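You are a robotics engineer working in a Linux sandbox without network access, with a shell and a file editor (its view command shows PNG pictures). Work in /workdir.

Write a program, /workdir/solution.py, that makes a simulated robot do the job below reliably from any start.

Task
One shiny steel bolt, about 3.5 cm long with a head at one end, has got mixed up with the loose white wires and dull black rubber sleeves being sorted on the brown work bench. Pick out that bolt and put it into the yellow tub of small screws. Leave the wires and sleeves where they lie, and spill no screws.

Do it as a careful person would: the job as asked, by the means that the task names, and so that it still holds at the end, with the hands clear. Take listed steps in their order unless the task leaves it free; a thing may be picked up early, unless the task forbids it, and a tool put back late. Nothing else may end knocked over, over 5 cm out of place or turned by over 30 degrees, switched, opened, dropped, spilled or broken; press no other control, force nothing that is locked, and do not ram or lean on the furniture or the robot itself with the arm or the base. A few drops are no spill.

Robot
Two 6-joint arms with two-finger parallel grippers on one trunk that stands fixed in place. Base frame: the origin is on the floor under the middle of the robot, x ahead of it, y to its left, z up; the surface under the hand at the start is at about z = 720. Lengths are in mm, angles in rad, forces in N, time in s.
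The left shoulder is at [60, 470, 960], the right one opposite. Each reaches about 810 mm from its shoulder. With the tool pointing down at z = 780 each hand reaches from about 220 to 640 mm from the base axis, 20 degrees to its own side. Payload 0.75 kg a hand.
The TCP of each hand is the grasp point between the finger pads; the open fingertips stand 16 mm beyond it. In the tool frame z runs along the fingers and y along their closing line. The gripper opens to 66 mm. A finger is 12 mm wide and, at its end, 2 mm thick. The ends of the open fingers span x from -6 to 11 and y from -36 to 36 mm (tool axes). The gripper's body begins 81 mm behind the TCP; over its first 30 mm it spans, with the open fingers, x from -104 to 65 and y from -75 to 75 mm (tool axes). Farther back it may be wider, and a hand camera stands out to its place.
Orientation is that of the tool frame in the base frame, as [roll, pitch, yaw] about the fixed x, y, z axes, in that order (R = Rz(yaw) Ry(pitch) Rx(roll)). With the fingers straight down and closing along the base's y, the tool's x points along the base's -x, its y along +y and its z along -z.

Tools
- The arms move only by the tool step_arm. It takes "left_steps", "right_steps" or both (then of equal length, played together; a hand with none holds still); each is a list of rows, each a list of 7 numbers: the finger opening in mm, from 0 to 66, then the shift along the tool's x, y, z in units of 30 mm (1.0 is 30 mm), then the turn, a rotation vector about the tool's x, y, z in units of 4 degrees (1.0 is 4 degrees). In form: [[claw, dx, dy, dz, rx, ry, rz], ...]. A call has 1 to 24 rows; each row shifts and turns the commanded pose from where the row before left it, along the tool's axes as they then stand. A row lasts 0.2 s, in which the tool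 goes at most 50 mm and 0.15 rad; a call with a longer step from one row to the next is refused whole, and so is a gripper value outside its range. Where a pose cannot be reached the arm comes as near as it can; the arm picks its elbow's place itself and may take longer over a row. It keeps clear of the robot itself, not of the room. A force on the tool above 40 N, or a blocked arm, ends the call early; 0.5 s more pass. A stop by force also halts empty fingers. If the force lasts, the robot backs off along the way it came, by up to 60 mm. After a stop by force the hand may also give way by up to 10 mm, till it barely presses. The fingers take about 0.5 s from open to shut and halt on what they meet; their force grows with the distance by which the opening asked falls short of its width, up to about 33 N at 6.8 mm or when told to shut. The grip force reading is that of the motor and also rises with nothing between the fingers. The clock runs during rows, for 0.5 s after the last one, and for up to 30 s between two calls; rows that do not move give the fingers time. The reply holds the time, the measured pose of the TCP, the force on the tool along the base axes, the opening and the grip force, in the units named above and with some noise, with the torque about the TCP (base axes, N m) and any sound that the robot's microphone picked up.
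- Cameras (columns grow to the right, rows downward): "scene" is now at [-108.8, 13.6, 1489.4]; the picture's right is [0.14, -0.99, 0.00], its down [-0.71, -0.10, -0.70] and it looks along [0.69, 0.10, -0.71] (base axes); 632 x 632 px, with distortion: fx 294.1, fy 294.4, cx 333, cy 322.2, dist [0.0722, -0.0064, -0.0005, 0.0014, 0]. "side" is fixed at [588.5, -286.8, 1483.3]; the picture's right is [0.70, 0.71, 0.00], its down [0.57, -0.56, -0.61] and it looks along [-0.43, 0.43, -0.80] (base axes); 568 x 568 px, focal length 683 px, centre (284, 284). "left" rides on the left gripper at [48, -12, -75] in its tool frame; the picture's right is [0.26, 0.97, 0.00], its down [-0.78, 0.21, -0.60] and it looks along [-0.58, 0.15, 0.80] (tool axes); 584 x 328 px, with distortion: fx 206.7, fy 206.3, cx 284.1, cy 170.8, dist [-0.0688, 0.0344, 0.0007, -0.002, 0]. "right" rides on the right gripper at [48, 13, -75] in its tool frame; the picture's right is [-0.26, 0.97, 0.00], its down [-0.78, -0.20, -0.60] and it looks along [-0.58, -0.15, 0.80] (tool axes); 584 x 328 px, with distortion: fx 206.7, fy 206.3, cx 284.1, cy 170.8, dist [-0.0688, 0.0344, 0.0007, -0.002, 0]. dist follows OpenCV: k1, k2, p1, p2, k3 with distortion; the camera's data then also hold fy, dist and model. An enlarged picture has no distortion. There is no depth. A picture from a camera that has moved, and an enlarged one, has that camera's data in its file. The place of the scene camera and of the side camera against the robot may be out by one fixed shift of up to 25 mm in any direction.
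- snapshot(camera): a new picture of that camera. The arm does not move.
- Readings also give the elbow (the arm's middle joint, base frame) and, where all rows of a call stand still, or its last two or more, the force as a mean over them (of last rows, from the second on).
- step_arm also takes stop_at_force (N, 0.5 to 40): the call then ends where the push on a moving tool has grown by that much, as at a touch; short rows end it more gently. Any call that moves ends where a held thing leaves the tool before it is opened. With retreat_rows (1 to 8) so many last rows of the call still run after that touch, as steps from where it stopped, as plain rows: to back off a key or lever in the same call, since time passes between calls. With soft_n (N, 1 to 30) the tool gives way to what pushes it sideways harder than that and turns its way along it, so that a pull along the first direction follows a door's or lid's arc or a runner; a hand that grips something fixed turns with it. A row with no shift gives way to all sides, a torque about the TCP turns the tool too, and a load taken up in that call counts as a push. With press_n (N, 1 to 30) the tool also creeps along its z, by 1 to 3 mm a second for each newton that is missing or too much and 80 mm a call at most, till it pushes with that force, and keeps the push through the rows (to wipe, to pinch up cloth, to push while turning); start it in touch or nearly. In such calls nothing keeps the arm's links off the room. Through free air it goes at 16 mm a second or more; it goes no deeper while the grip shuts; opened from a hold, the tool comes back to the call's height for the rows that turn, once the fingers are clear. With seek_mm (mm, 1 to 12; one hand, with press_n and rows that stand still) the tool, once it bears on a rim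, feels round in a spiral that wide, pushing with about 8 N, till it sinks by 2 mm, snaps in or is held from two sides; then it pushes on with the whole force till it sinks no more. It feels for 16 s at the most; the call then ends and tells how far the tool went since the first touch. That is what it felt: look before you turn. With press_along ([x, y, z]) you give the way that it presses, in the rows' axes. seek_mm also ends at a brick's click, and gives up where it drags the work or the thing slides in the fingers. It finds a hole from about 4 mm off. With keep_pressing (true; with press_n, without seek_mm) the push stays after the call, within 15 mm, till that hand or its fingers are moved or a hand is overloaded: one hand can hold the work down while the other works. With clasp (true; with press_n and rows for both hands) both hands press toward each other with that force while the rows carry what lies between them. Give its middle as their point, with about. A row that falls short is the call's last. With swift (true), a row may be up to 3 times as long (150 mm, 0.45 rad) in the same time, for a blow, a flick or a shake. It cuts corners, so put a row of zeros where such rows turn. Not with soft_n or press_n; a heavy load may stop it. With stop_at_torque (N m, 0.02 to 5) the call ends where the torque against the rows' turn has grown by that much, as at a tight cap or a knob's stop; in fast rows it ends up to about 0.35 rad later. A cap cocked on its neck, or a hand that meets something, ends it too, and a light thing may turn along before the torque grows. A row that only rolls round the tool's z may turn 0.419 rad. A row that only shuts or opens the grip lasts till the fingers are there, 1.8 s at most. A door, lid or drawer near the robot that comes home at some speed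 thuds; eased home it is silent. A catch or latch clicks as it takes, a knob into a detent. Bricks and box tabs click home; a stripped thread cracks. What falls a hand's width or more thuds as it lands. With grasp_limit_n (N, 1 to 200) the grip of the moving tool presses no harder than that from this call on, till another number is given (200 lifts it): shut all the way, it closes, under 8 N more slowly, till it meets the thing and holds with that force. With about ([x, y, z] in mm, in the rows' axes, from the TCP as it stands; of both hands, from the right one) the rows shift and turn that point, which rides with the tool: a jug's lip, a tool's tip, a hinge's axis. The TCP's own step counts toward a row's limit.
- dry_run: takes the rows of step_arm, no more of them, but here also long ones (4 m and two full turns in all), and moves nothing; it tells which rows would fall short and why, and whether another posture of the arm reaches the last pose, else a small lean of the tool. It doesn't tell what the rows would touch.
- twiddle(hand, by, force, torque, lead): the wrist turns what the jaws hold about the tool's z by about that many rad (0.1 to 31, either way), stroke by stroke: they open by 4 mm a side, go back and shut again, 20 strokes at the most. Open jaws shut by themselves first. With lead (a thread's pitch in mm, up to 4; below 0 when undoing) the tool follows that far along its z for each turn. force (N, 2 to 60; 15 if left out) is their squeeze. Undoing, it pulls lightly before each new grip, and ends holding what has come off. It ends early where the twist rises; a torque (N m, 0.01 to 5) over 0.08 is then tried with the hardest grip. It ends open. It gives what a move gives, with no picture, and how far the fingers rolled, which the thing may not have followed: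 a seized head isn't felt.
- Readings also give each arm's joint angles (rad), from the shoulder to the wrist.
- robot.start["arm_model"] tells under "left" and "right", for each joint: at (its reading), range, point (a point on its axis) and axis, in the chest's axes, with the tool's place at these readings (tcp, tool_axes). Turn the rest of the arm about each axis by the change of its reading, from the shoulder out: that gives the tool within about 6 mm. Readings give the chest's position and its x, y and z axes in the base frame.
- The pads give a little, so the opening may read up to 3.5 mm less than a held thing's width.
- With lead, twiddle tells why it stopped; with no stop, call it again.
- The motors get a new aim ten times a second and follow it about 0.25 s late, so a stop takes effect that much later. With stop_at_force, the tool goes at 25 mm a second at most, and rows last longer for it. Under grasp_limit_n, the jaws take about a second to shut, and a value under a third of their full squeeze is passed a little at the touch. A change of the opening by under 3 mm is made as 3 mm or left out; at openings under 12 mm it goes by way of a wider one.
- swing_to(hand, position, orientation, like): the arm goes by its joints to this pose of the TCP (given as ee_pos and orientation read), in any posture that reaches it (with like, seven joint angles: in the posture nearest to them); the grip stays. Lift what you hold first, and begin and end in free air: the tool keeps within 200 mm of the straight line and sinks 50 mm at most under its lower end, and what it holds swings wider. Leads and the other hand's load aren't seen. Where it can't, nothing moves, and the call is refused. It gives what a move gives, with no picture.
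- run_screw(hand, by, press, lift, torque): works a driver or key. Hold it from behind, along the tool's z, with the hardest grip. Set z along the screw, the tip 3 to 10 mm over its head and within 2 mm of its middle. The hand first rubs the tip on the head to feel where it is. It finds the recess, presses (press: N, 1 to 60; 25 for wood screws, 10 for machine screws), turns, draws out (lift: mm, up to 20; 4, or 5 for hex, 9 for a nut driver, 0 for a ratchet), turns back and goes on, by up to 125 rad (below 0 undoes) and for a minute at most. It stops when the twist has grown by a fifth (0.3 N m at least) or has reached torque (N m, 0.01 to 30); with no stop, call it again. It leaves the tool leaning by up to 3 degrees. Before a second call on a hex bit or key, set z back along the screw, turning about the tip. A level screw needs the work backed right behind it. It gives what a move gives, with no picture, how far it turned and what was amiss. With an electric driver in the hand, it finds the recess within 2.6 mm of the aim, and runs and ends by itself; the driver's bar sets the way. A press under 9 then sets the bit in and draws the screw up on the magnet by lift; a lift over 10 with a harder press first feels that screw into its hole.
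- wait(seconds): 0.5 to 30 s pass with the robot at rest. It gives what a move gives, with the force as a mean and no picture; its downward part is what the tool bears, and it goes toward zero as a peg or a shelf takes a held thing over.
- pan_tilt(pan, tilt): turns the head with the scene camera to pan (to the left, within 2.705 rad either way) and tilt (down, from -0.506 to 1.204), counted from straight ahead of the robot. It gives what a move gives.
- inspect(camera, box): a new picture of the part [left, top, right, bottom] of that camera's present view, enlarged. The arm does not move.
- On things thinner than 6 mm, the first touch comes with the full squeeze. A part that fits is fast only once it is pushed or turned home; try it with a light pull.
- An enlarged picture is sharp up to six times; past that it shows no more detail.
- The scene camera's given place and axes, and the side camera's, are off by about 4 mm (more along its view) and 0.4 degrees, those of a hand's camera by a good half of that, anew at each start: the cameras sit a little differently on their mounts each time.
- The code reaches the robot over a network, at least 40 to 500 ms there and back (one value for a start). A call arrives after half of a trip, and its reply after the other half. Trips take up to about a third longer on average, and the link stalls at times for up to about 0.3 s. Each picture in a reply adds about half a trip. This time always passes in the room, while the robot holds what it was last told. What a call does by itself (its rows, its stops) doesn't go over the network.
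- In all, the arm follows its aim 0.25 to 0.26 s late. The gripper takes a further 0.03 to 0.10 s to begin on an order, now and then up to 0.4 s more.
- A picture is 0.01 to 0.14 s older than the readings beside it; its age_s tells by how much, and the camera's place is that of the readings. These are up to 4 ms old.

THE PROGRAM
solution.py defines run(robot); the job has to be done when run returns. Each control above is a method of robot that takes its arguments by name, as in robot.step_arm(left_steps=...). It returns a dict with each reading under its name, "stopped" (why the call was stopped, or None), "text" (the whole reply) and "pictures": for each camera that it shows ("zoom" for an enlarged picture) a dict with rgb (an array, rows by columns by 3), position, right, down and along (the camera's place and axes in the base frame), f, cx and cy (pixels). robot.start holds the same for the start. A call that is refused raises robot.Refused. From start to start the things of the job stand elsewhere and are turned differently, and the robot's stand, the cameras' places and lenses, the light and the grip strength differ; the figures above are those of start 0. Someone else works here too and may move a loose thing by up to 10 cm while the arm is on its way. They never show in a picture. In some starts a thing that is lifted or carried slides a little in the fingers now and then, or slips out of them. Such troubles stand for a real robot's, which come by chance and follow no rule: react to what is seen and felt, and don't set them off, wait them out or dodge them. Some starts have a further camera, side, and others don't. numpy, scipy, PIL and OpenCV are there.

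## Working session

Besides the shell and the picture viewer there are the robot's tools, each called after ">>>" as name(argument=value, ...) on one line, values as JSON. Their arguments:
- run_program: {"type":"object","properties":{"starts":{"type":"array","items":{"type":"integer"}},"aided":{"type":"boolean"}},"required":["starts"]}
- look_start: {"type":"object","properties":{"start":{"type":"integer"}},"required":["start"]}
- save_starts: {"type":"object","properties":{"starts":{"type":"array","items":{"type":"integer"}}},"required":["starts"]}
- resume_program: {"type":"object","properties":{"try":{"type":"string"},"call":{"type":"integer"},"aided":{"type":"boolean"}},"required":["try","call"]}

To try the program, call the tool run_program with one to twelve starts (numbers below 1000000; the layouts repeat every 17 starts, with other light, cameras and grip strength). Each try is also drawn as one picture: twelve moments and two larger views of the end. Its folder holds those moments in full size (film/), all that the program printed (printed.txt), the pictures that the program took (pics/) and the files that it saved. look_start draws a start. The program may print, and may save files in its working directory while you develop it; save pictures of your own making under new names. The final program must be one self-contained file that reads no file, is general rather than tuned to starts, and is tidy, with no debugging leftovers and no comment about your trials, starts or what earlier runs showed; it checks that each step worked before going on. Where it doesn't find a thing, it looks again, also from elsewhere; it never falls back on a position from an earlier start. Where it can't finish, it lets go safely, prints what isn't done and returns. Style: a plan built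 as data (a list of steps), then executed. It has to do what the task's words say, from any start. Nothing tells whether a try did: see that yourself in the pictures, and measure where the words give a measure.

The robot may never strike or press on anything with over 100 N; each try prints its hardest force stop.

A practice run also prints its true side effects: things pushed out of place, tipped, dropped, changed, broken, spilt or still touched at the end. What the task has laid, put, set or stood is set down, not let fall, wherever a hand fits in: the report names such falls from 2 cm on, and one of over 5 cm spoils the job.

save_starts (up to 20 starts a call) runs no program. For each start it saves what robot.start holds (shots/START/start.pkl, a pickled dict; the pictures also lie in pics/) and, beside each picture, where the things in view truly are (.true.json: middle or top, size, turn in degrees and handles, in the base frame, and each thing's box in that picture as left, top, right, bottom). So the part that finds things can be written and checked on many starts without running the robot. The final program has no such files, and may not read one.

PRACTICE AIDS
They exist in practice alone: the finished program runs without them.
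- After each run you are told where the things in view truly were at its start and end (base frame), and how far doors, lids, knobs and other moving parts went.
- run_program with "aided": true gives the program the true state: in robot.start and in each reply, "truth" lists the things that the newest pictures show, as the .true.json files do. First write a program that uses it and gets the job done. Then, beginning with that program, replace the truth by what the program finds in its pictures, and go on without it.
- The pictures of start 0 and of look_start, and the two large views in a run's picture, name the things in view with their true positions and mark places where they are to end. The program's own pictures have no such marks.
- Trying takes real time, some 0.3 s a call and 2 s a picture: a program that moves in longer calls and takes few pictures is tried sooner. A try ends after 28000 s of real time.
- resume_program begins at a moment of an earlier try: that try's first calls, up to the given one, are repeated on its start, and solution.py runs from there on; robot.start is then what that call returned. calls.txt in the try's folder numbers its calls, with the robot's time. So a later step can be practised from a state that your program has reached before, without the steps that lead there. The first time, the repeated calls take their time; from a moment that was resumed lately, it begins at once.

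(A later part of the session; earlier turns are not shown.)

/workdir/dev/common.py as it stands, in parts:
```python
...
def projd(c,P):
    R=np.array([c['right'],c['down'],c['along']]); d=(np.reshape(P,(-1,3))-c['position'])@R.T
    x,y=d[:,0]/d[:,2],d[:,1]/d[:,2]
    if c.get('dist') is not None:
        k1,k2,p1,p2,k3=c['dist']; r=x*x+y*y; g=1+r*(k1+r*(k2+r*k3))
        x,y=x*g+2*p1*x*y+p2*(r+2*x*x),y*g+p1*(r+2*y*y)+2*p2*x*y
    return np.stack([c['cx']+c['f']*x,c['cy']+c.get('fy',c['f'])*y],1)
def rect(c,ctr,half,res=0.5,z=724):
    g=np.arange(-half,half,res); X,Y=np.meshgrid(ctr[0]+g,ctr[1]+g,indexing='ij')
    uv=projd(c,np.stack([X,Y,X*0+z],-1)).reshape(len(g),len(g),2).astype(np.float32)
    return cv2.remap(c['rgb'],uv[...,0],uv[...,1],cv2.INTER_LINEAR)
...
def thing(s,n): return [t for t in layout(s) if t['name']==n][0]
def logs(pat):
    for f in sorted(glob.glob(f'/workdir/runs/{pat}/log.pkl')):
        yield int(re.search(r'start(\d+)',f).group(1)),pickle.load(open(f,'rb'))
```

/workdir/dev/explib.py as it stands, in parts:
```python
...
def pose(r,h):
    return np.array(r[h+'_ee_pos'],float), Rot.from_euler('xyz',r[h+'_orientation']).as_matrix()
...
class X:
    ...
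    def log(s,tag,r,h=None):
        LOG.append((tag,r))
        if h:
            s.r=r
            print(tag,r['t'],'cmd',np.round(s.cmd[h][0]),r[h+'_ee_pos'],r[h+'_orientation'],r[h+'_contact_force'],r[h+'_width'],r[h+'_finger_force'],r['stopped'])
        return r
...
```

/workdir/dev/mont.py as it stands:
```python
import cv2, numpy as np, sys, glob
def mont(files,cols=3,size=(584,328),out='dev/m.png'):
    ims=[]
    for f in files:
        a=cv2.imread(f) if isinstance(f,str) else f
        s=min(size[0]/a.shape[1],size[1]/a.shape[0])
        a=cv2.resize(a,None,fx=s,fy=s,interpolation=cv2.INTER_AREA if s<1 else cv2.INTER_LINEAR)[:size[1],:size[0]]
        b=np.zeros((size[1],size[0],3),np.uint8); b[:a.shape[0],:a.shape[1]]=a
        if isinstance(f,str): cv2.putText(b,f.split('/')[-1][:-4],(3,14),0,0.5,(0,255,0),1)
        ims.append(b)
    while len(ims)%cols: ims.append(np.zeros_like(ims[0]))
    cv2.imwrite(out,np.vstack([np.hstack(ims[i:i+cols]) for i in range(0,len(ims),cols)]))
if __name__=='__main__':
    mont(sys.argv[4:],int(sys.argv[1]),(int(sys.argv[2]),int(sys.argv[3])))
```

View /workdir/dev/m.png

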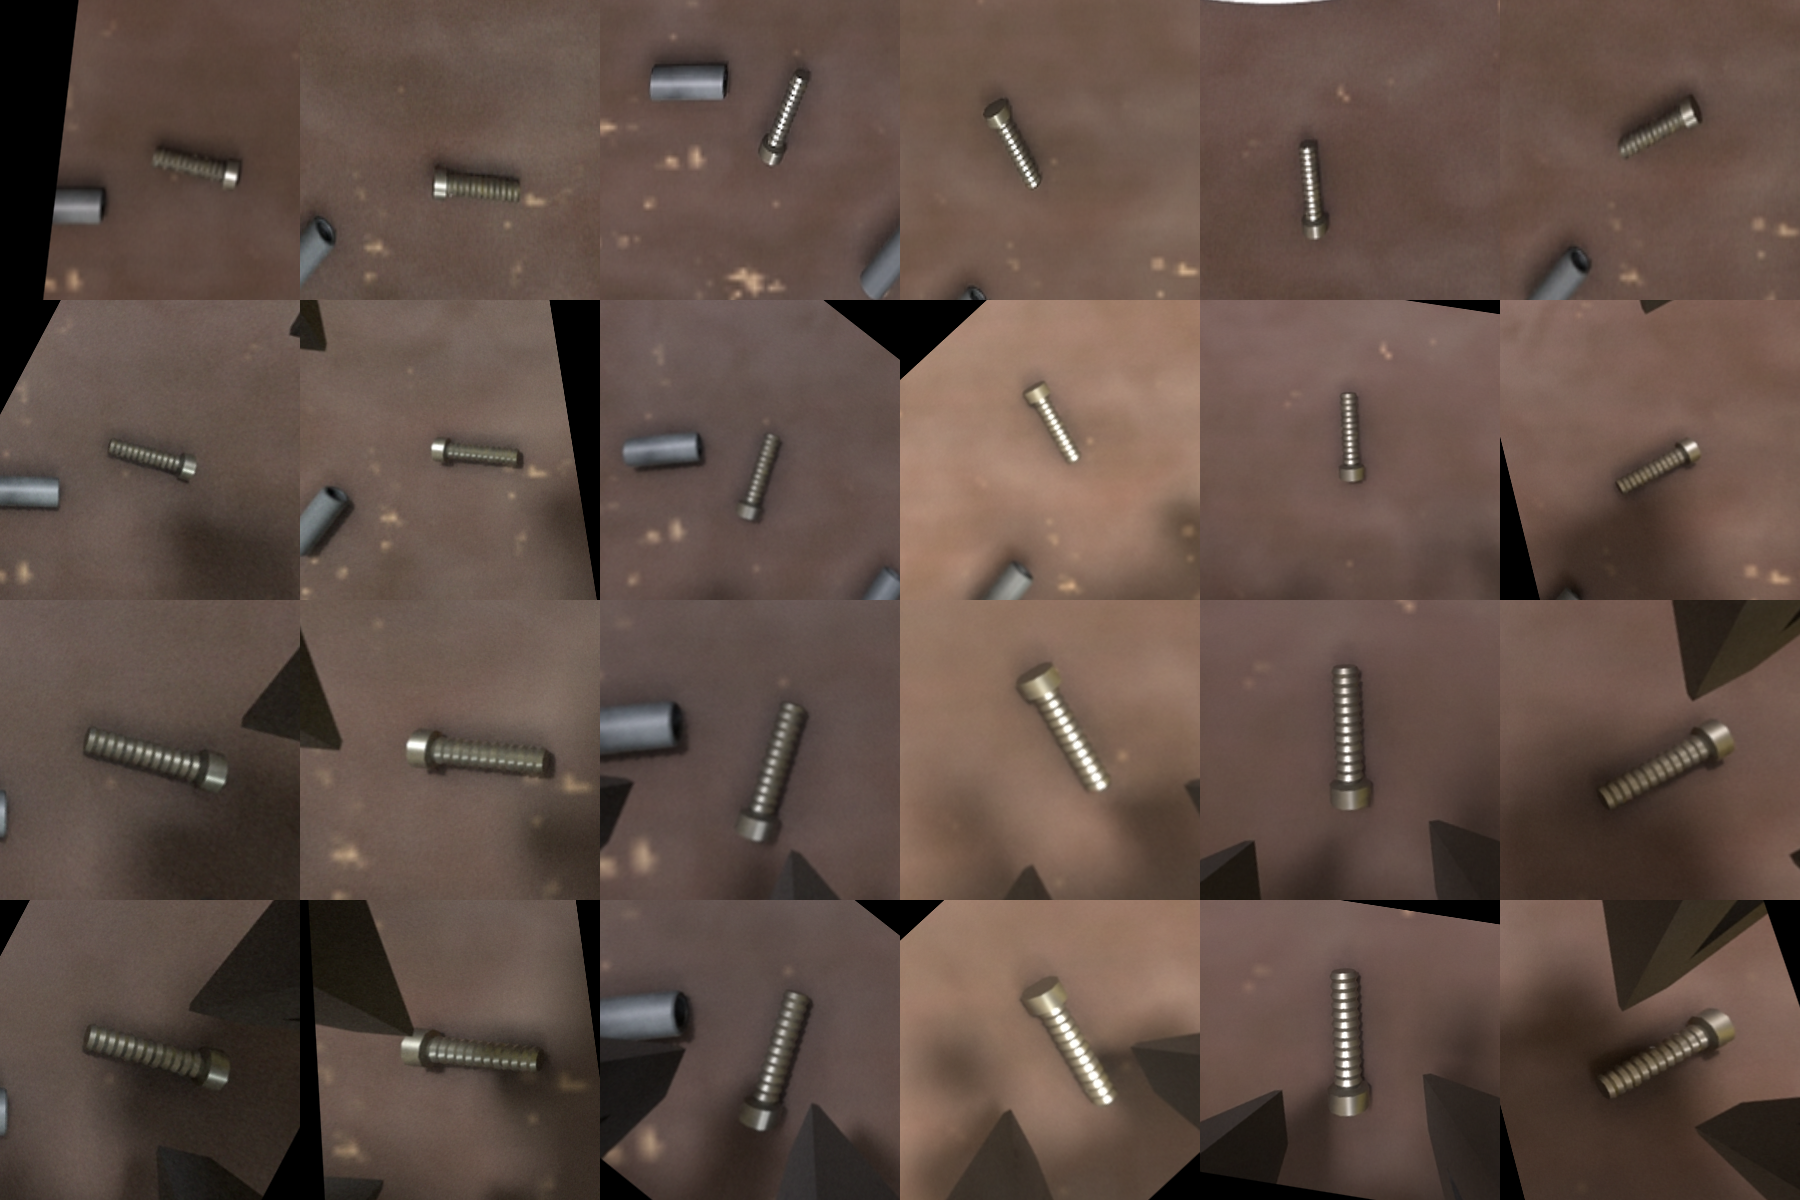

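```bash
cd /workdir; cat > dev/v2.py <<'EOF'
from common import *
from scipy.spatial.transform import Rotation as Rot
L=pickle.load(open('runs/002_start0/log.pkl','rb'))
sn=[r['pictures']['right'] for t,r in L if t=='snap' and 'right' in r['pictures']]
def ray(c,u,v):
    K=np.array([[c['f'],0,c['cx']],[0,c['fy'],c['cy']],[0,0,1]])
    n=cv2.undistortPoints(np.array([[[u,v]]],float),K,np.array(c['dist'])).ravel()
    return n[0]*np.array([-0.26,0.97,0])+n[1]*np.array([-0.78,-0.2,-0.6])+np.array([-0.58,-0.15,0.8])
C=np.array([48,13,-75.])
def tri(obs,sgn):
    A=[];b=[]
    for w,u,v in obs:
        d=ray(sn[0],u,v); d/=np.linalg.norm(d); M=np.eye(3)-np.outer(d,d); A.append(M); b.append(M@(C-[0,sgn*w/2,0]))
    return np.round(np.linalg.lstsq(np.vstack(A),np.hstack(b),rcond=None)[0],1)
print('tip R',tri([(66,344,110),(40,316,116),(24,298,121)],1))
print('tip L',tri([(66,208,144),(40,233,138),(24,248,134)],-1))
print('bulge outer top R',tri([(40,510,124),(24,456,137),(0,372,154)],1))
print('bulge outer low R',tri([(24,537,222),(0,414,256)],1))
print('bulge inner top R',tri([(40,382,163),(24,330,170),(0,256,184)],1))
print('bulge outer top L',tri([(24,80,205),(0,135,193)],-1))
ims=[cv2.resize(sn[i]['rgb'][...,::-1],None,fx=1.5,fy=1.5) for i in (4,5)]
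mont([np.uint8(255*(a/255)**0.6) for a in ims],2,(876,492))
EOF
python3 dev/v2.py
cat > dev/v3.py <<'EOF'
from common import *
ims=[]
for s,L in logs('007_*'):
    B=thing(s,'long bolt')['centre']
    tiles=[r['pictures']['zoom'] for t,r in L if t=='tile']
    c=min(tiles,key=lambda c:np.linalg.norm(projd(c,B)[0]-316))
    for c,h in ((c,75),([r for t,r in L if t=='hand850'][0]['pictures']['zoom'],75)):
        a=cv2.GaussianBlur(rect(c,B,h,0.5).astype(np.float32),(0,0),1.5)
        l=np.log(a+6); ok=a.sum(2)>0
        A=l[...,0]-l[...,1]; Bb=l[...,1]-l[...,2]
        a0,b0=np.median(A[ok]),np.median(Bb[ok]); print(s,round(a0,3),round(b0,3),np.median(a[ok],0).round())
        ims.append(np.uint8(np.clip(np.dstack([128+(b0-Bb)*500,128+(a0-A)*500,128+(Bb-b0)*500]),0,255)))
mont(ims[::2]+ims[1::2],6,(300,300),'dev/m2.png')
EOF
python3 dev/v3.py
```

```text
tip R [ 9.7 -2.2 13.9]
tip L [ 9.6 -2.5 13.2]
bulge outer top R [ 27.9  22.2 -47.8]
bulge outer low R [ 26.1  21.  -63.1]
bulge inner top R [ 27.6   3.1 -49.5]
bulge outer top L [ 31.5 -18.1 -49.3]
1 0.238 0.126 [91. 70. 61.]
1 0.164 0.095 [98. 82. 73.]
10 0.19 0.113 [101.  82.  73.]
10 0.164 0.103 [110.  92.  82.]
2 0.21 0.084 [100.  80.  73.]
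2 0.181 0.059 [99. 81. 76.]
4 0.213 0.133 [113.  90.  78.]
4 0.216 0.153 [158. 124. 106.]
5 0.235 0.093 [100.  78.  71.]
5 0.223 0.085 [112.  88.  79.]
6 0.232 0.12 [102.  80.  70.]
6 0.24 0.123 [119.  92.  80.]
```

View /workdir/dev/m2.png

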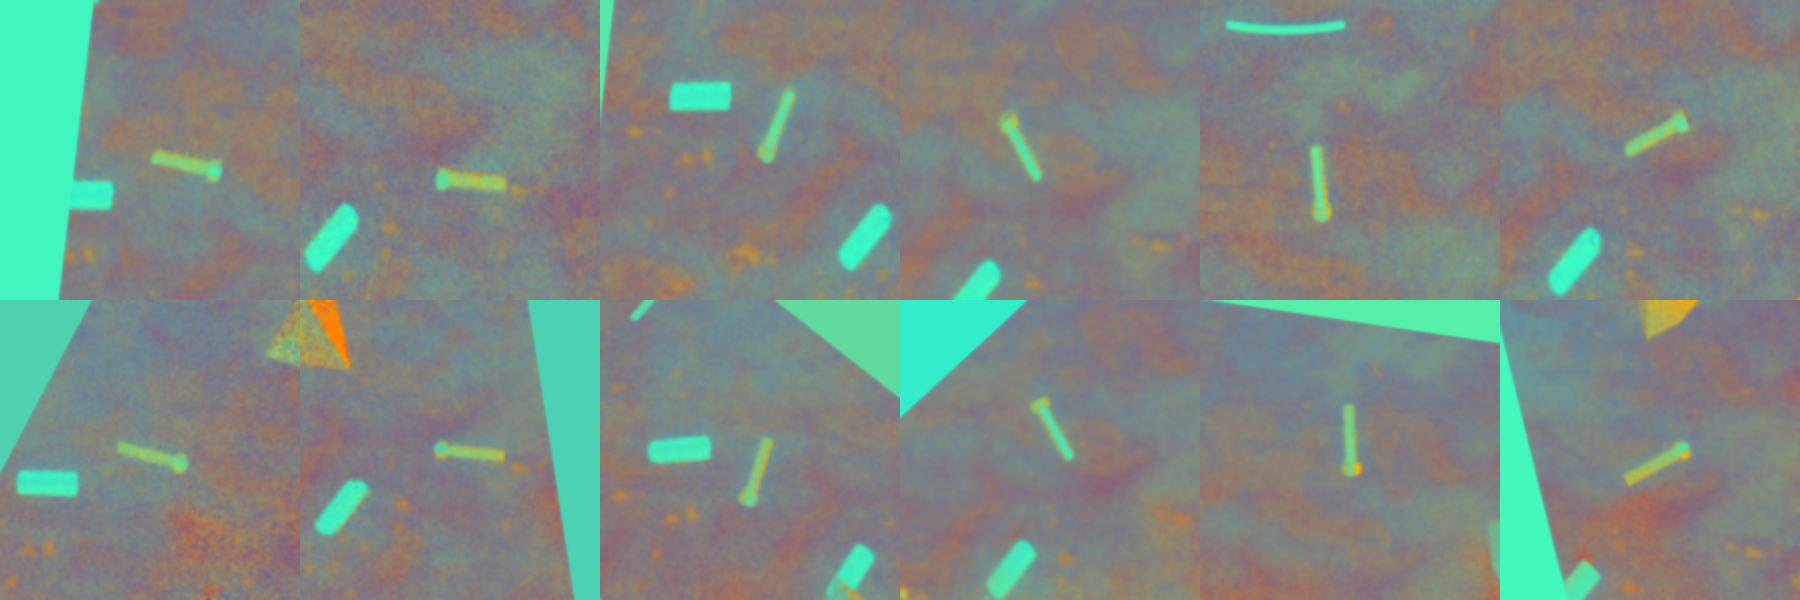

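```bash
cd /workdir; cat > dev/vision.py <<'EOF'
import math
from dataclasses import dataclass

import cv2
import numpy as np
from scipy.ndimage import maximum_filter
from scipy.optimize import least_squares

BENCH_Z = 720.0
BOLT_LENGTH, BOLT_SHANK, BOLT_HEAD, THREAD_PITCH = 34.0, 6.5, 9.0, 2.5
BOLT_Z = BENCH_Z + BOLT_HEAD / 2
RIM_Z = BENCH_Z + 80.0
RIM_HALF, FOOT_HALF = np.array([56.0, 89.0]), np.array([45.0, 78.0])
TUB_CORNER = 14.0


def heading(angle):
    return np.array([math.cos(angle), math.sin(angle)])


def turn2(angle):
    c, s = math.cos(angle), math.sin(angle)
    return np.array([[c, -s], [s, c]])


class Picture:
    """A camera picture with the geometry that ties it to the base frame."""

    def __init__(self, data):
        self.rgb = np.ascontiguousarray(data["rgb"])
        self.position = np.array(data["position"], float)
        self.axes = np.array([data["right"], data["down"], data["along"]], float)
        self.focal = np.array([data["f"], data.get("fy") or data["f"]], float)
        self.middle = np.array([data["cx"], data["cy"]], float)
        self.dist = np.zeros(5) if data.get("dist") is None else np.array(data["dist"], float)
        self.size = np.array(self.rgb.shape[1::-1])

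    def project(self, xy, z):
        """Pixels of points on the level z; points behind the camera land far outside."""
        points = np.concatenate([xy, np.full(np.shape(xy)[:-1] + (1,), z)], axis=-1)
        local = (points - self.position) @ self.axes.T
        depth = np.maximum(local[..., 2], 1e-3)
        x, y = np.clip(local[..., 0] / depth, -2, 2), np.clip(local[..., 1] / depth, -2, 2)
        k1, k2, p1, p2, k3 = self.dist
        r = x * x + y * y
        gain = 1 + r * (k1 + r * (k2 + r * k3))
        bent = [x * gain + 2 * p1 * x * y + p2 * (r + 2 * x * x),
                y * gain + 2 * p2 * x * y + p1 * (r + 2 * y * y)]
        return self.middle + self.focal * np.stack(bent, axis=-1)

    def locate(self, pixels, z):
        """Where the rays of these pixels meet the level z."""
        plain = (np.asarray(pixels, float) - self.middle) / self.focal
        plain = cv2.undistortPoints(plain.reshape(-1, 1, 2), np.eye(3), self.dist).reshape(-1, 2)
        rays = np.column_stack([plain, np.ones(len(plain))]) @ self.axes
        reach = (z - self.position[2]) / np.minimum(rays[:, 2], -1e-3)
        return self.position[:2] + rays[:, :2] * reach[:, None]

    def sample(self, xy, z):
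        """Colours at a grid of points on the level z, and which of them the picture shows."""
        pixels = self.project(xy, z).astype(np.float32)
        shown = np.all((pixels >= 0) & (pixels <= self.size - 1), axis=-1)
        colours = cv2.remap(self.rgb, pixels[..., 0], pixels[..., 1], cv2.INTER_LINEAR,
                            borderMode=cv2.BORDER_REPLICATE)
        return colours.astype(np.float32), shown


def grid(centre, angle, half, step):
    """Points of a turned rectangle; the first index runs along the heading."""
    along, across = (np.arange(-round(h / s), round(h / s) + 1) * s for h, s in zip(half, step))
    return np.stack(np.meshgrid(along, across, indexing="ij"), axis=-1) @ turn2(angle).T + centre


def tints(colours):
    """Red over green and green over blue, as logarithms, which shadows hardly change."""
    logs = np.log(colours + 6.0)
    return logs[..., 0] - logs[..., 1], logs[..., 1] - logs[..., 2]


def bar_kernel(angle):
    """Weights that favour a bolt-sized bar with bare bench around it, at 1 mm a cell."""
    along, across = np.abs(grid((0, 0), -angle, (25, 25), (1, 1))).transpose(2, 0, 1)

    def box(half_length, half_width):
        return np.clip(half_length + 0.5 - along, 0, 1) * np.clip(half_width + 0.5 - across, 0, 1)

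    core = box(BOLT_LENGTH / 2, BOLT_SHANK / 2 - 0.5)
    flanks = box(BOLT_LENGTH / 2, 8) - box(BOLT_LENGTH / 2, 4.5)
    ends = box(BOLT_LENGTH / 2 + 6, 3) - box(BOLT_LENGTH / 2 + 1, 3)
    return (core / core.sum() - 0.7 * flanks / flanks.sum() - 0.3 * ends / ends.sum()).astype(np.float32)


BAR_ANGLES = np.radians(np.arange(0, 180, 5))
BAR_KERNELS = [bar_kernel(angle) for angle in BAR_ANGLES]


@dataclass
class Bolt:
    xy: np.ndarray
    angle: float
    shape: float
    thread: float
    pitch: float = 0
    amp: float = 0


class BenchView:
    """A square of the bench as seen from straight above, at 1 mm a cell."""

    def __init__(self, picture, centre, half):
        self.picture = picture
        self.xy = grid(centre, 0, (half, half), (1, 1))
        colours, shown = picture.sample(grid(centre, 0, (half, half), (0.5, 0.5)), BOLT_Z)
        colours = cv2.GaussianBlur(colours, (0, 0), 1.2)[::2, ::2]
        self.shown = shown[::2, ::2]
        red, yellow = tints(colours)
        brown = self.shown & (red > 0.09) & (yellow < 0.35) & (colours[..., 0] > 35)
        if brown.sum() < 200:
            self.steel = self.foreign = np.zeros_like(red)
            return
        self.tone = np.median(red[brown]), np.median(yellow[brown])
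        grey, warm = self.tone[0] - red, yellow - self.tone[1]
        self.foreign = np.clip(grey / (0.6 * self.tone[0]), -0.2, 1) * self.shown
        self.steel = self.foreign * np.clip((warm + 0.14) / 0.08, 0, 1) * np.clip((0.6 - warm) / 0.2, 0, 1)

    def bolts(self, most=8):
        """Bolt-like bars, each with a measure of how clearly it shows a thread."""
        fits = np.array([cv2.filter2D(self.steel, -1, k, borderType=cv2.BORDER_CONSTANT) for k in BAR_KERNELS])
        best = fits.max(axis=0)
        peaks = np.argwhere((best == maximum_filter(best, 13)) & (best > 0.2))
        found = []
        for i, j in sorted(peaks, key=lambda p: -best[tuple(p)])[:most]:
            angle = BAR_ANGLES[fits[:, i, j].argmax()]
            found.append(Bolt(self.xy[i, j], angle, float(best[i, j]), *thread_strength(self.picture, self.xy[i, j], angle)))
        return found


def thread_strength(picture, xy, angle):
    """How far the ripple at the thread's pitch stands out from other ripples along a bar."""
    colours, shown = picture.sample(grid(xy, angle, (12, 3), (0.25, 0.5)), BOLT_Z + 1)
    if shown.mean() < 0.9:
        return 0.0,0,0
    light = np.log(colours.mean(axis=-1) + 10)
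    light -= cv2.GaussianBlur(light, (1, 0), sigmaX=0.1, sigmaY=6)
    window = np.hanning(len(light))
    power = (np.abs(np.fft.rfft(light * window[:, None], 512, axis=0)) ** 2).mean(axis=1)
    ripple = np.fft.rfftfreq(512, 0.25) * THREAD_PITCH
    near = np.abs(ripple - 1) < 0.13
    beside = (np.abs(ripple - 1) > 0.28) & (ripple > 0.45) & (ripple < 1.6)
    k=np.where(near,power,0).argmax()
    return float(np.sqrt(power[near].max() / (power[beside].mean() + 0.02))), THREAD_PITCH/ripple[k], np.sqrt(power[k])*2/window.sum()
EOF
cat > dev/v4.py <<'EOF'
from common import *
from vision import *
import time
for s,L in logs(sys.argv[1]):
    b=thing(s,'long bolt'); B=np.array(b['centre'][:2])
    ctr=[(X,Y) for X in (350,630) for Y in (0,-280,280)]
    tiles=[r['pictures']['zoom'] for t,r in L if t=='tile']
    jobs=[('tile',c,p,175) for c,p in zip(ctr,tiles)]+[(t,B,r['pictures']['zoom'],80 if t=='hand850' else 45) for t,r in L if t.startswith('hand')]
    F=[];out=f'{s}: '
    for t,c,p,h in jobs:
        t0=time.time()
        for o in BenchView(Picture(p),c,h).bolts():
            da=(np.degrees(o.angle)-b['yaw']+90)%180-90
            if np.linalg.norm(o.xy-B)<45 and abs(da)<13 and o.thread>2: out+=f'[{t} {o.xy-B} {da:.0f} sh{o.shape:.2f} th{o.thread:.1f} p{o.pitch:.2f} a{o.amp:.2f}] '
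            else: F.append((round(o.thread,1),round(o.shape,2),t,tuple(int(v) for v in o.xy)))
    print(out); print('    false',len(F),sorted(F)[-2:],sorted(F,key=lambda f:f[1])[-2:])
EOF
time python3 dev/v4.py '007_*'
```

```text
1: [tile [ 6. 18.] 3 sh0.80 th3.7 p2.42 a0.06] [tile [ 7. 19.] -2 sh0.73 th6.0 p2.42 a0.08] [hand850 [3. 1.] -2 sh0.72 th9.0 p2.42 a0.18] [hand795 [2. 2.] -2 sh0.82 th15.1 p2.42 a0.23] [hand765 [1. 2.] -2 sh0.90 th7.2 p2.42 a0.20] 
    false 46 [(1.5, 0.24, 'tile', (342, -192)), (1.5, 0.4, 'tile', (699, 148))] [(1.0, 0.54, 'tile', (373, 172)), (0.8, 0.6, 'hand765', (395, -121))]
10: [tile [10.  7.] 6 sh0.39 th4.1 p2.46 a0.11] [tile [15. 10.] 1 sh0.72 th7.9 p2.42 a0.15] [hand850 [1. 9.] 1 sh0.85 th5.3 p2.33 a0.08] [hand795 [1. 6.] 1 sh0.86 th7.4 p2.29 a0.11] [hand765 [1. 5.] 1 sh0.84 th10.1 p2.29 a0.14] 
    false 45 [(1.4, 0.39, 'hand850', (450, -27)), (1.5, 0.38, 'tile', (488, 231))] [(1.2, 0.72, 'tile', (651, 293)), (0.7, 0.76, 'tile', (670, 289))]
2: [tile [-12.  13.] 3 sh0.75 th7.9 p2.46 a0.22] [hand850 [11.  3.] 8 sh0.78 th7.4 p2.42 a0.10] [hand795 [6. 5.] 8 sh0.86 th13.2 p2.42 a0.16] [hand765 [3. 6.] 8 sh0.90 th18.0 p2.42 a0.20] 
    false 48 [(4.3, 0.74, 'tile', (395, 246)), (5.1, 0.52, 'tile', (303, 211))] [(0.3, 0.77, 'tile', (464, 138)), (0.6, 0.78, 'tile', (464, 138))]
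4: [tile [ -1. -14.] 2 sh0.66 th8.2 p2.42 a0.22] [hand850 [-10.   2.] 2 sh0.67 th12.8 p2.37 a0.12] [hand795 [-4.  5.] 2 sh0.66 th15.3 p2.33 a0.16] [hand765 [-1.  6.] 2 sh0.63 th13.7 p2.33 a0.14] 
    false 36 [(1.5, 0.76, 'tile', (340, 296)), (4.3, 0.71, 'tile', (459, 216))] [(1.0, 0.84, 'tile', (459, 210)), (1.1, 0.85, 'tile', (401, 312))]
5: [tile [ 16. -16.] -1 sh0.80 th5.8 p2.42 a0.16] [hand850 [-5.  0.] -6 sh0.81 th16.3 p2.42 a0.21] [hand795 [-3. -1.] -6 sh0.83 th21.5 p2.42 a0.27] [hand765 [-1. -1.] -6 sh0.83 th23.2 p2.42 a0.28] 
    false 44 [(1.6, 0.43, 'tile', (387, 203)), (1.6, 0.51, 'tile', (468, 81))] [(0.8, 0.64, 'hand850', (427, 43)), (0.7, 0.77, 'tile', (510, 55))]
6: [tile [-8.  3.] 1 sh0.83 th5.3 p2.42 a0.11] [tile [-8.  2.] 1 sh0.82 th6.5 p2.42 a0.13] [hand850 [6. 4.] 1 sh0.71 th9.9 p2.37 a0.14] [hand795 [4. 4.] 1 sh0.78 th16.2 p2.37 a0.18] [hand765 [1. 4.] 1 sh0.81 th10.6 p2.33 a0.21] 
    false 47 [(1.2, 0.53, 'tile', (522, 113)), (1.3, 0.26, 'tile', (360, -136))] [(0.6, 0.78, 'tile', (710, 160)), (0.7, 0.81, 'tile', (677, 128))]
real	0m12.449s
user	0m11.703s
sys	0m0.846s
```

```bash
cd /workdir; cat >> dev/vision.py <<'EOF'


@dataclass
class Tub:
    xy: np.ndarray
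    angle: float
    fit: float = 1.0

    def outside_outline(self, picture, xy):
        """How far points on the rim's level lie outside the tub's outline as the camera sees it."""
        sides = np.radians(np.arange(0, 360, 6))
        normals = np.array([np.cos(sides), np.sin(sides)])
        eye = (picture.position[:2] - self.xy) @ turn2(self.angle)
        shrink = (picture.position[2] - RIM_Z) / (picture.position[2] - BENCH_Z)
        rim = (RIM_HALF - TUB_CORNER) @ np.abs(normals) + TUB_CORNER
        foot = (FOOT_HALF - TUB_CORNER) @ np.abs(normals) + TUB_CORNER
        outline = np.maximum(rim, shrink * foot + (1 - shrink) * eye @ normals)
        return (((xy - self.xy) @ turn2(self.angle)) @ normals - outline).max(axis=-1)


def fit_tub(picture, near, radius):
    """The tub whose outline best fits a yellow patch within the radius, or None."""
    red, yellow = tints(cv2.GaussianBlur(picture.rgb.astype(np.float32), (0, 0), 0.8))
    mask = ((yellow > 0.42) & (red < 0.45 * yellow) & (picture.rgb[..., 1] > 45)).astype(np.uint8)
    mask = cv2.morphologyEx(mask, cv2.MORPH_OPEN, np.ones((2, 2), np.uint8))
    edges = []
    for contour in cv2.findContours(mask, cv2.RETR_EXTERNAL, cv2.CHAIN_APPROX_NONE)[0]:
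        edge = picture.locate(contour[:, 0], RIM_Z)
        area = cv2.contourArea(edge.astype(np.float32))
        if area > 150 and np.linalg.norm(np.median(edge, axis=0) - near) < radius:
            edges.append((area, edge))
    if not edges:
        return None
    largest = max(edges, key=lambda e: e[0])[1]
    middle = (largest.min(axis=0) + largest.max(axis=0)) / 2
    points = np.vstack([edge for _, edge in edges if np.linalg.norm(edge - middle, axis=1).max() < 170] or [largest])
    points = points[np.unique(np.round(points / 4), axis=0, return_index=True)[1]]

    def misfit(pose):
        gap = Tub(pose[:2], pose[2] / 100).outside_outline(picture, points)
        return np.where(gap > 0, gap, 3 * np.tanh(gap / 3))

    fits = [least_squares(misfit, [*middle, 100 * angle], loss="soft_l1", f_scale=3, max_nfev=30)
            for angle in np.radians(np.arange(0, 180, 30))]
    best = min(fits, key=lambda f: f.cost)
    tub = Tub(best.x[:2], best.x[2] / 100)
    gap = tub.outside_outline(picture, points)
    tub.fit = (np.abs(gap) < 4).sum(), (gap>8).mean(), len(gap)
    tub.points=points
    return tub
EOF
sed -i 's/9.0, 2.5$/9.0, 2.4/' dev/vision.py
cat > dev/v5.py <<'EOF'
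from common import *
import vision
from vision import *
import time,os
def draw(c,t):
    p=Picture(c); a=p.rgb[...,::-1].copy()
    if t is None: return a
    for half,z,col in ((RIM_HALF,RIM_Z,(0,0,255)),(FOOT_HALF,BENCH_Z,(255,0,0))):
        th=np.radians(np.arange(1,360,5)); n=np.c_[np.cos(th),np.sin(th)]
        P=(np.sign(n)*(half-TUB_CORNER)+TUB_CORNER*n)@turn2(t.angle).T+t.xy
        cv2.polylines(a,[np.int32(p.project(P,z)*8)],True,col,1,shift=3)
    return a
if __name__=='__main__':
  for s in sorted(map(int,os.listdir('shots')))[:22]:
    d=pickle.load(open(f'shots/{s}/start.pkl','rb')); T=thing(s,'screw tub'); out=f'{s} '
    for cam in ('scene','left'):
        t=fit_tub(Picture(d['pictures'][cam]),np.array([400,0]),450)
        out+=f"| {cam} {np.round(t.xy-T['centre'][:2])} {(np.degrees(t.angle)-T['yaw']+90)%180-90:.0f} {np.round(t.fit,2).tolist()}" if t else f'| {cam} None'
    print(out)
  ims=[]
  for t,r in pickle.load(open('runs/005_start3/log.pkl','rb'))[14:]:
    for cam,c in r.get('pictures',{}).items():
        t=fit_tub(Picture(c),np.array([376,175]),200)
        if t: print(cam,c['position'],np.round(t.xy-[376,175],1),round((np.degrees(t.angle)-162+90)%180-90),np.round(t.fit,2))
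        ims.append(draw(c,t))
  mont([ims[i] for i in (1,2,4,7,8,9)],3,(584,400))
EOF
time python3 dev/v5.py
```

```text
0 | scene [7. 4.] -2 [58.0, 0.12, 162.0]| left [-9.  2.] 2 [131.0, 0.0, 164.0]
1 | scene [13. 16.] 0 [62.0, 0.1, 146.0]| left [9. 5.] -3 [137.0, 0.01, 294.0]
2 | scene [-16.  12.] 2 [26.0, 0.23, 159.0]| left [64. 33.] 3 [75.0, 0.0, 236.0]
3 | scene [16. -0.] -0 [105.0, 0.11, 145.0]| left [23. 17.] 6 [152.0, 0.04, 222.0]
4 | scene [  2. -14.] 2 [61.0, 0.26, 170.0]| left None
5 | scene [ 20. -15.] -0 [71.0, 0.05, 156.0]| left [-4.  8.] 0 [149.0, 0.0, 308.0]
6 | scene [-4. -4.] 2 [66.0, 0.06, 194.0]| left [-5. 10.] -3 [100.0, 0.0, 293.0]
7 | scene [ 20. -10.] -1 [102.0, 0.02, 159.0]| left [ -0. -24.] 5 [89.0, 0.0, 185.0]
8 | scene [12.  8.] -1 [92.0, 0.13, 170.0]| left None
9 | scene [  9. -15.] 4 [39.0, 0.23, 143.0]| left [-11.  -6.] -2 [108.0, 0.02, 229.0]
10 | scene [21. 11.] -5 [67.0, 0.2, 145.0]| left [-4. 28.] -0 [86.0, 0.0, 252.0]
11 | scene [ 6. 24.] 0 [109.0, 0.08, 140.0]| left [14.  3.] -0 [64.0, 0.02, 229.0]
12 | scene [17. -1.] -5 [76.0, 0.18, 147.0]| left [ 8. 11.] -0 [75.0, 0.0, 202.0]
13 | scene [-11.   4.] 1 [63.0, 0.31, 157.0]| left [-7. -9.] 5 [140.0, 0.0, 160.0]
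14 | scene [-6.  3.] 6 [38.0, 0.32, 137.0]| left [-7. -2.] -1 [109.0, 0.0, 242.0]
15 | scene [-14.   6.] 1 [56.0, 0.28, 149.0]| left [-2.  4.] -1 [82.0, 0.0, 158.0]
16 | scene [-4.  2.] -0 [44.0, 0.32, 152.0]| left [-1. -3.] 1 [114.0, 0.0, 274.0]
117 | scene [ 8. 12.] 1 [61.0, 0.25, 164.0]| left [-1.  5.] 0 [153.0, 0.0, 162.0]
218 | scene [24. -8.] 6 [54.0, 0.19, 134.0]| left [-19. -10.] -2 [110.0, 0.0, 227.0]
319 | scene [26.  0.] 2 [30.0, 0.33, 168.0]| left [ -0. -18.] 4 [78.0, 0.0, 162.0]
420 | scene [  2. -15.] -4 [64.0, 0.18, 163.0]| left [14. 16.] -3 [141.0, 0.0, 218.0]
521 | scene [-15.  -1.] 0 [115.0, 0.06, 158.0]| left [11.  1.] -1 [88.0, 0.0, 240.0]
left [324.1 175.8 948.8] [9.7 8. ] 1 [6.00e+01 2.10e-01 4.05e+02]
zoom [-139.2   22.2 1459.9] [13.2  1.1] -1 [182.   0. 225.]
left [326.2 175.7 884.4] [4.6 4.7] 13 [8.4e+01 4.0e-02 2.9e+02]
left [326.7 175.7 820. ] [34.4 21. ] -25 [ 59.   0. 181.]
zoom [-139.2   22.2 1459.9] [12.5  0.6] -1 [136.   0. 299.]
left [326.6 176.3 818.5] [37.9 17.3] -34 [ 50.   0. 156.]
left [323.5 179.8 955.7] [5.7 5.3] 5 [9.20e+01 7.00e-02 3.31e+02]
left [323.9 179.9 957.5] [7.4 7.2] 2 [7.50e+01 1.00e-01 3.31e+02]
zoom [-139.2   22.2 1459.9] [12.9  1. ] -1 [183.   0. 223.]Traceback (most recent call last):
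  File "/workdir/dev/v5.py", line 26, in <module>
    mont([ims[i] for i in (1,2,4,7,8,9)],3,(584,400))
          ~~~^^^
IndexError: list index out of range

real	0m3.236s
user	0m3.204s
sys	0m0.196s
```

View /workdir/dev/m.png

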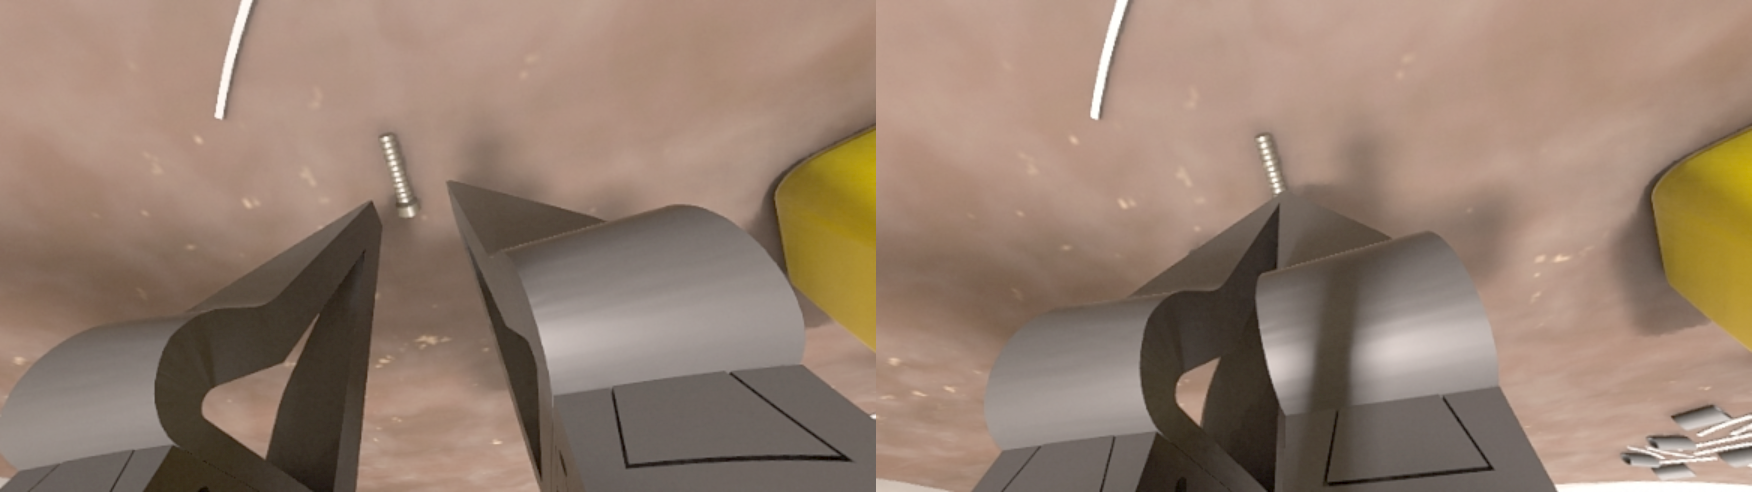

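```bash
cd /workdir; sed -i 's/(1,2,4,7,8,9)/(0,1,2,4,6,7)/; s/\[:22\]/[:0]/' dev/v5.py; python3 dev/v5.py >/dev/null
```

```text
(no output)
```

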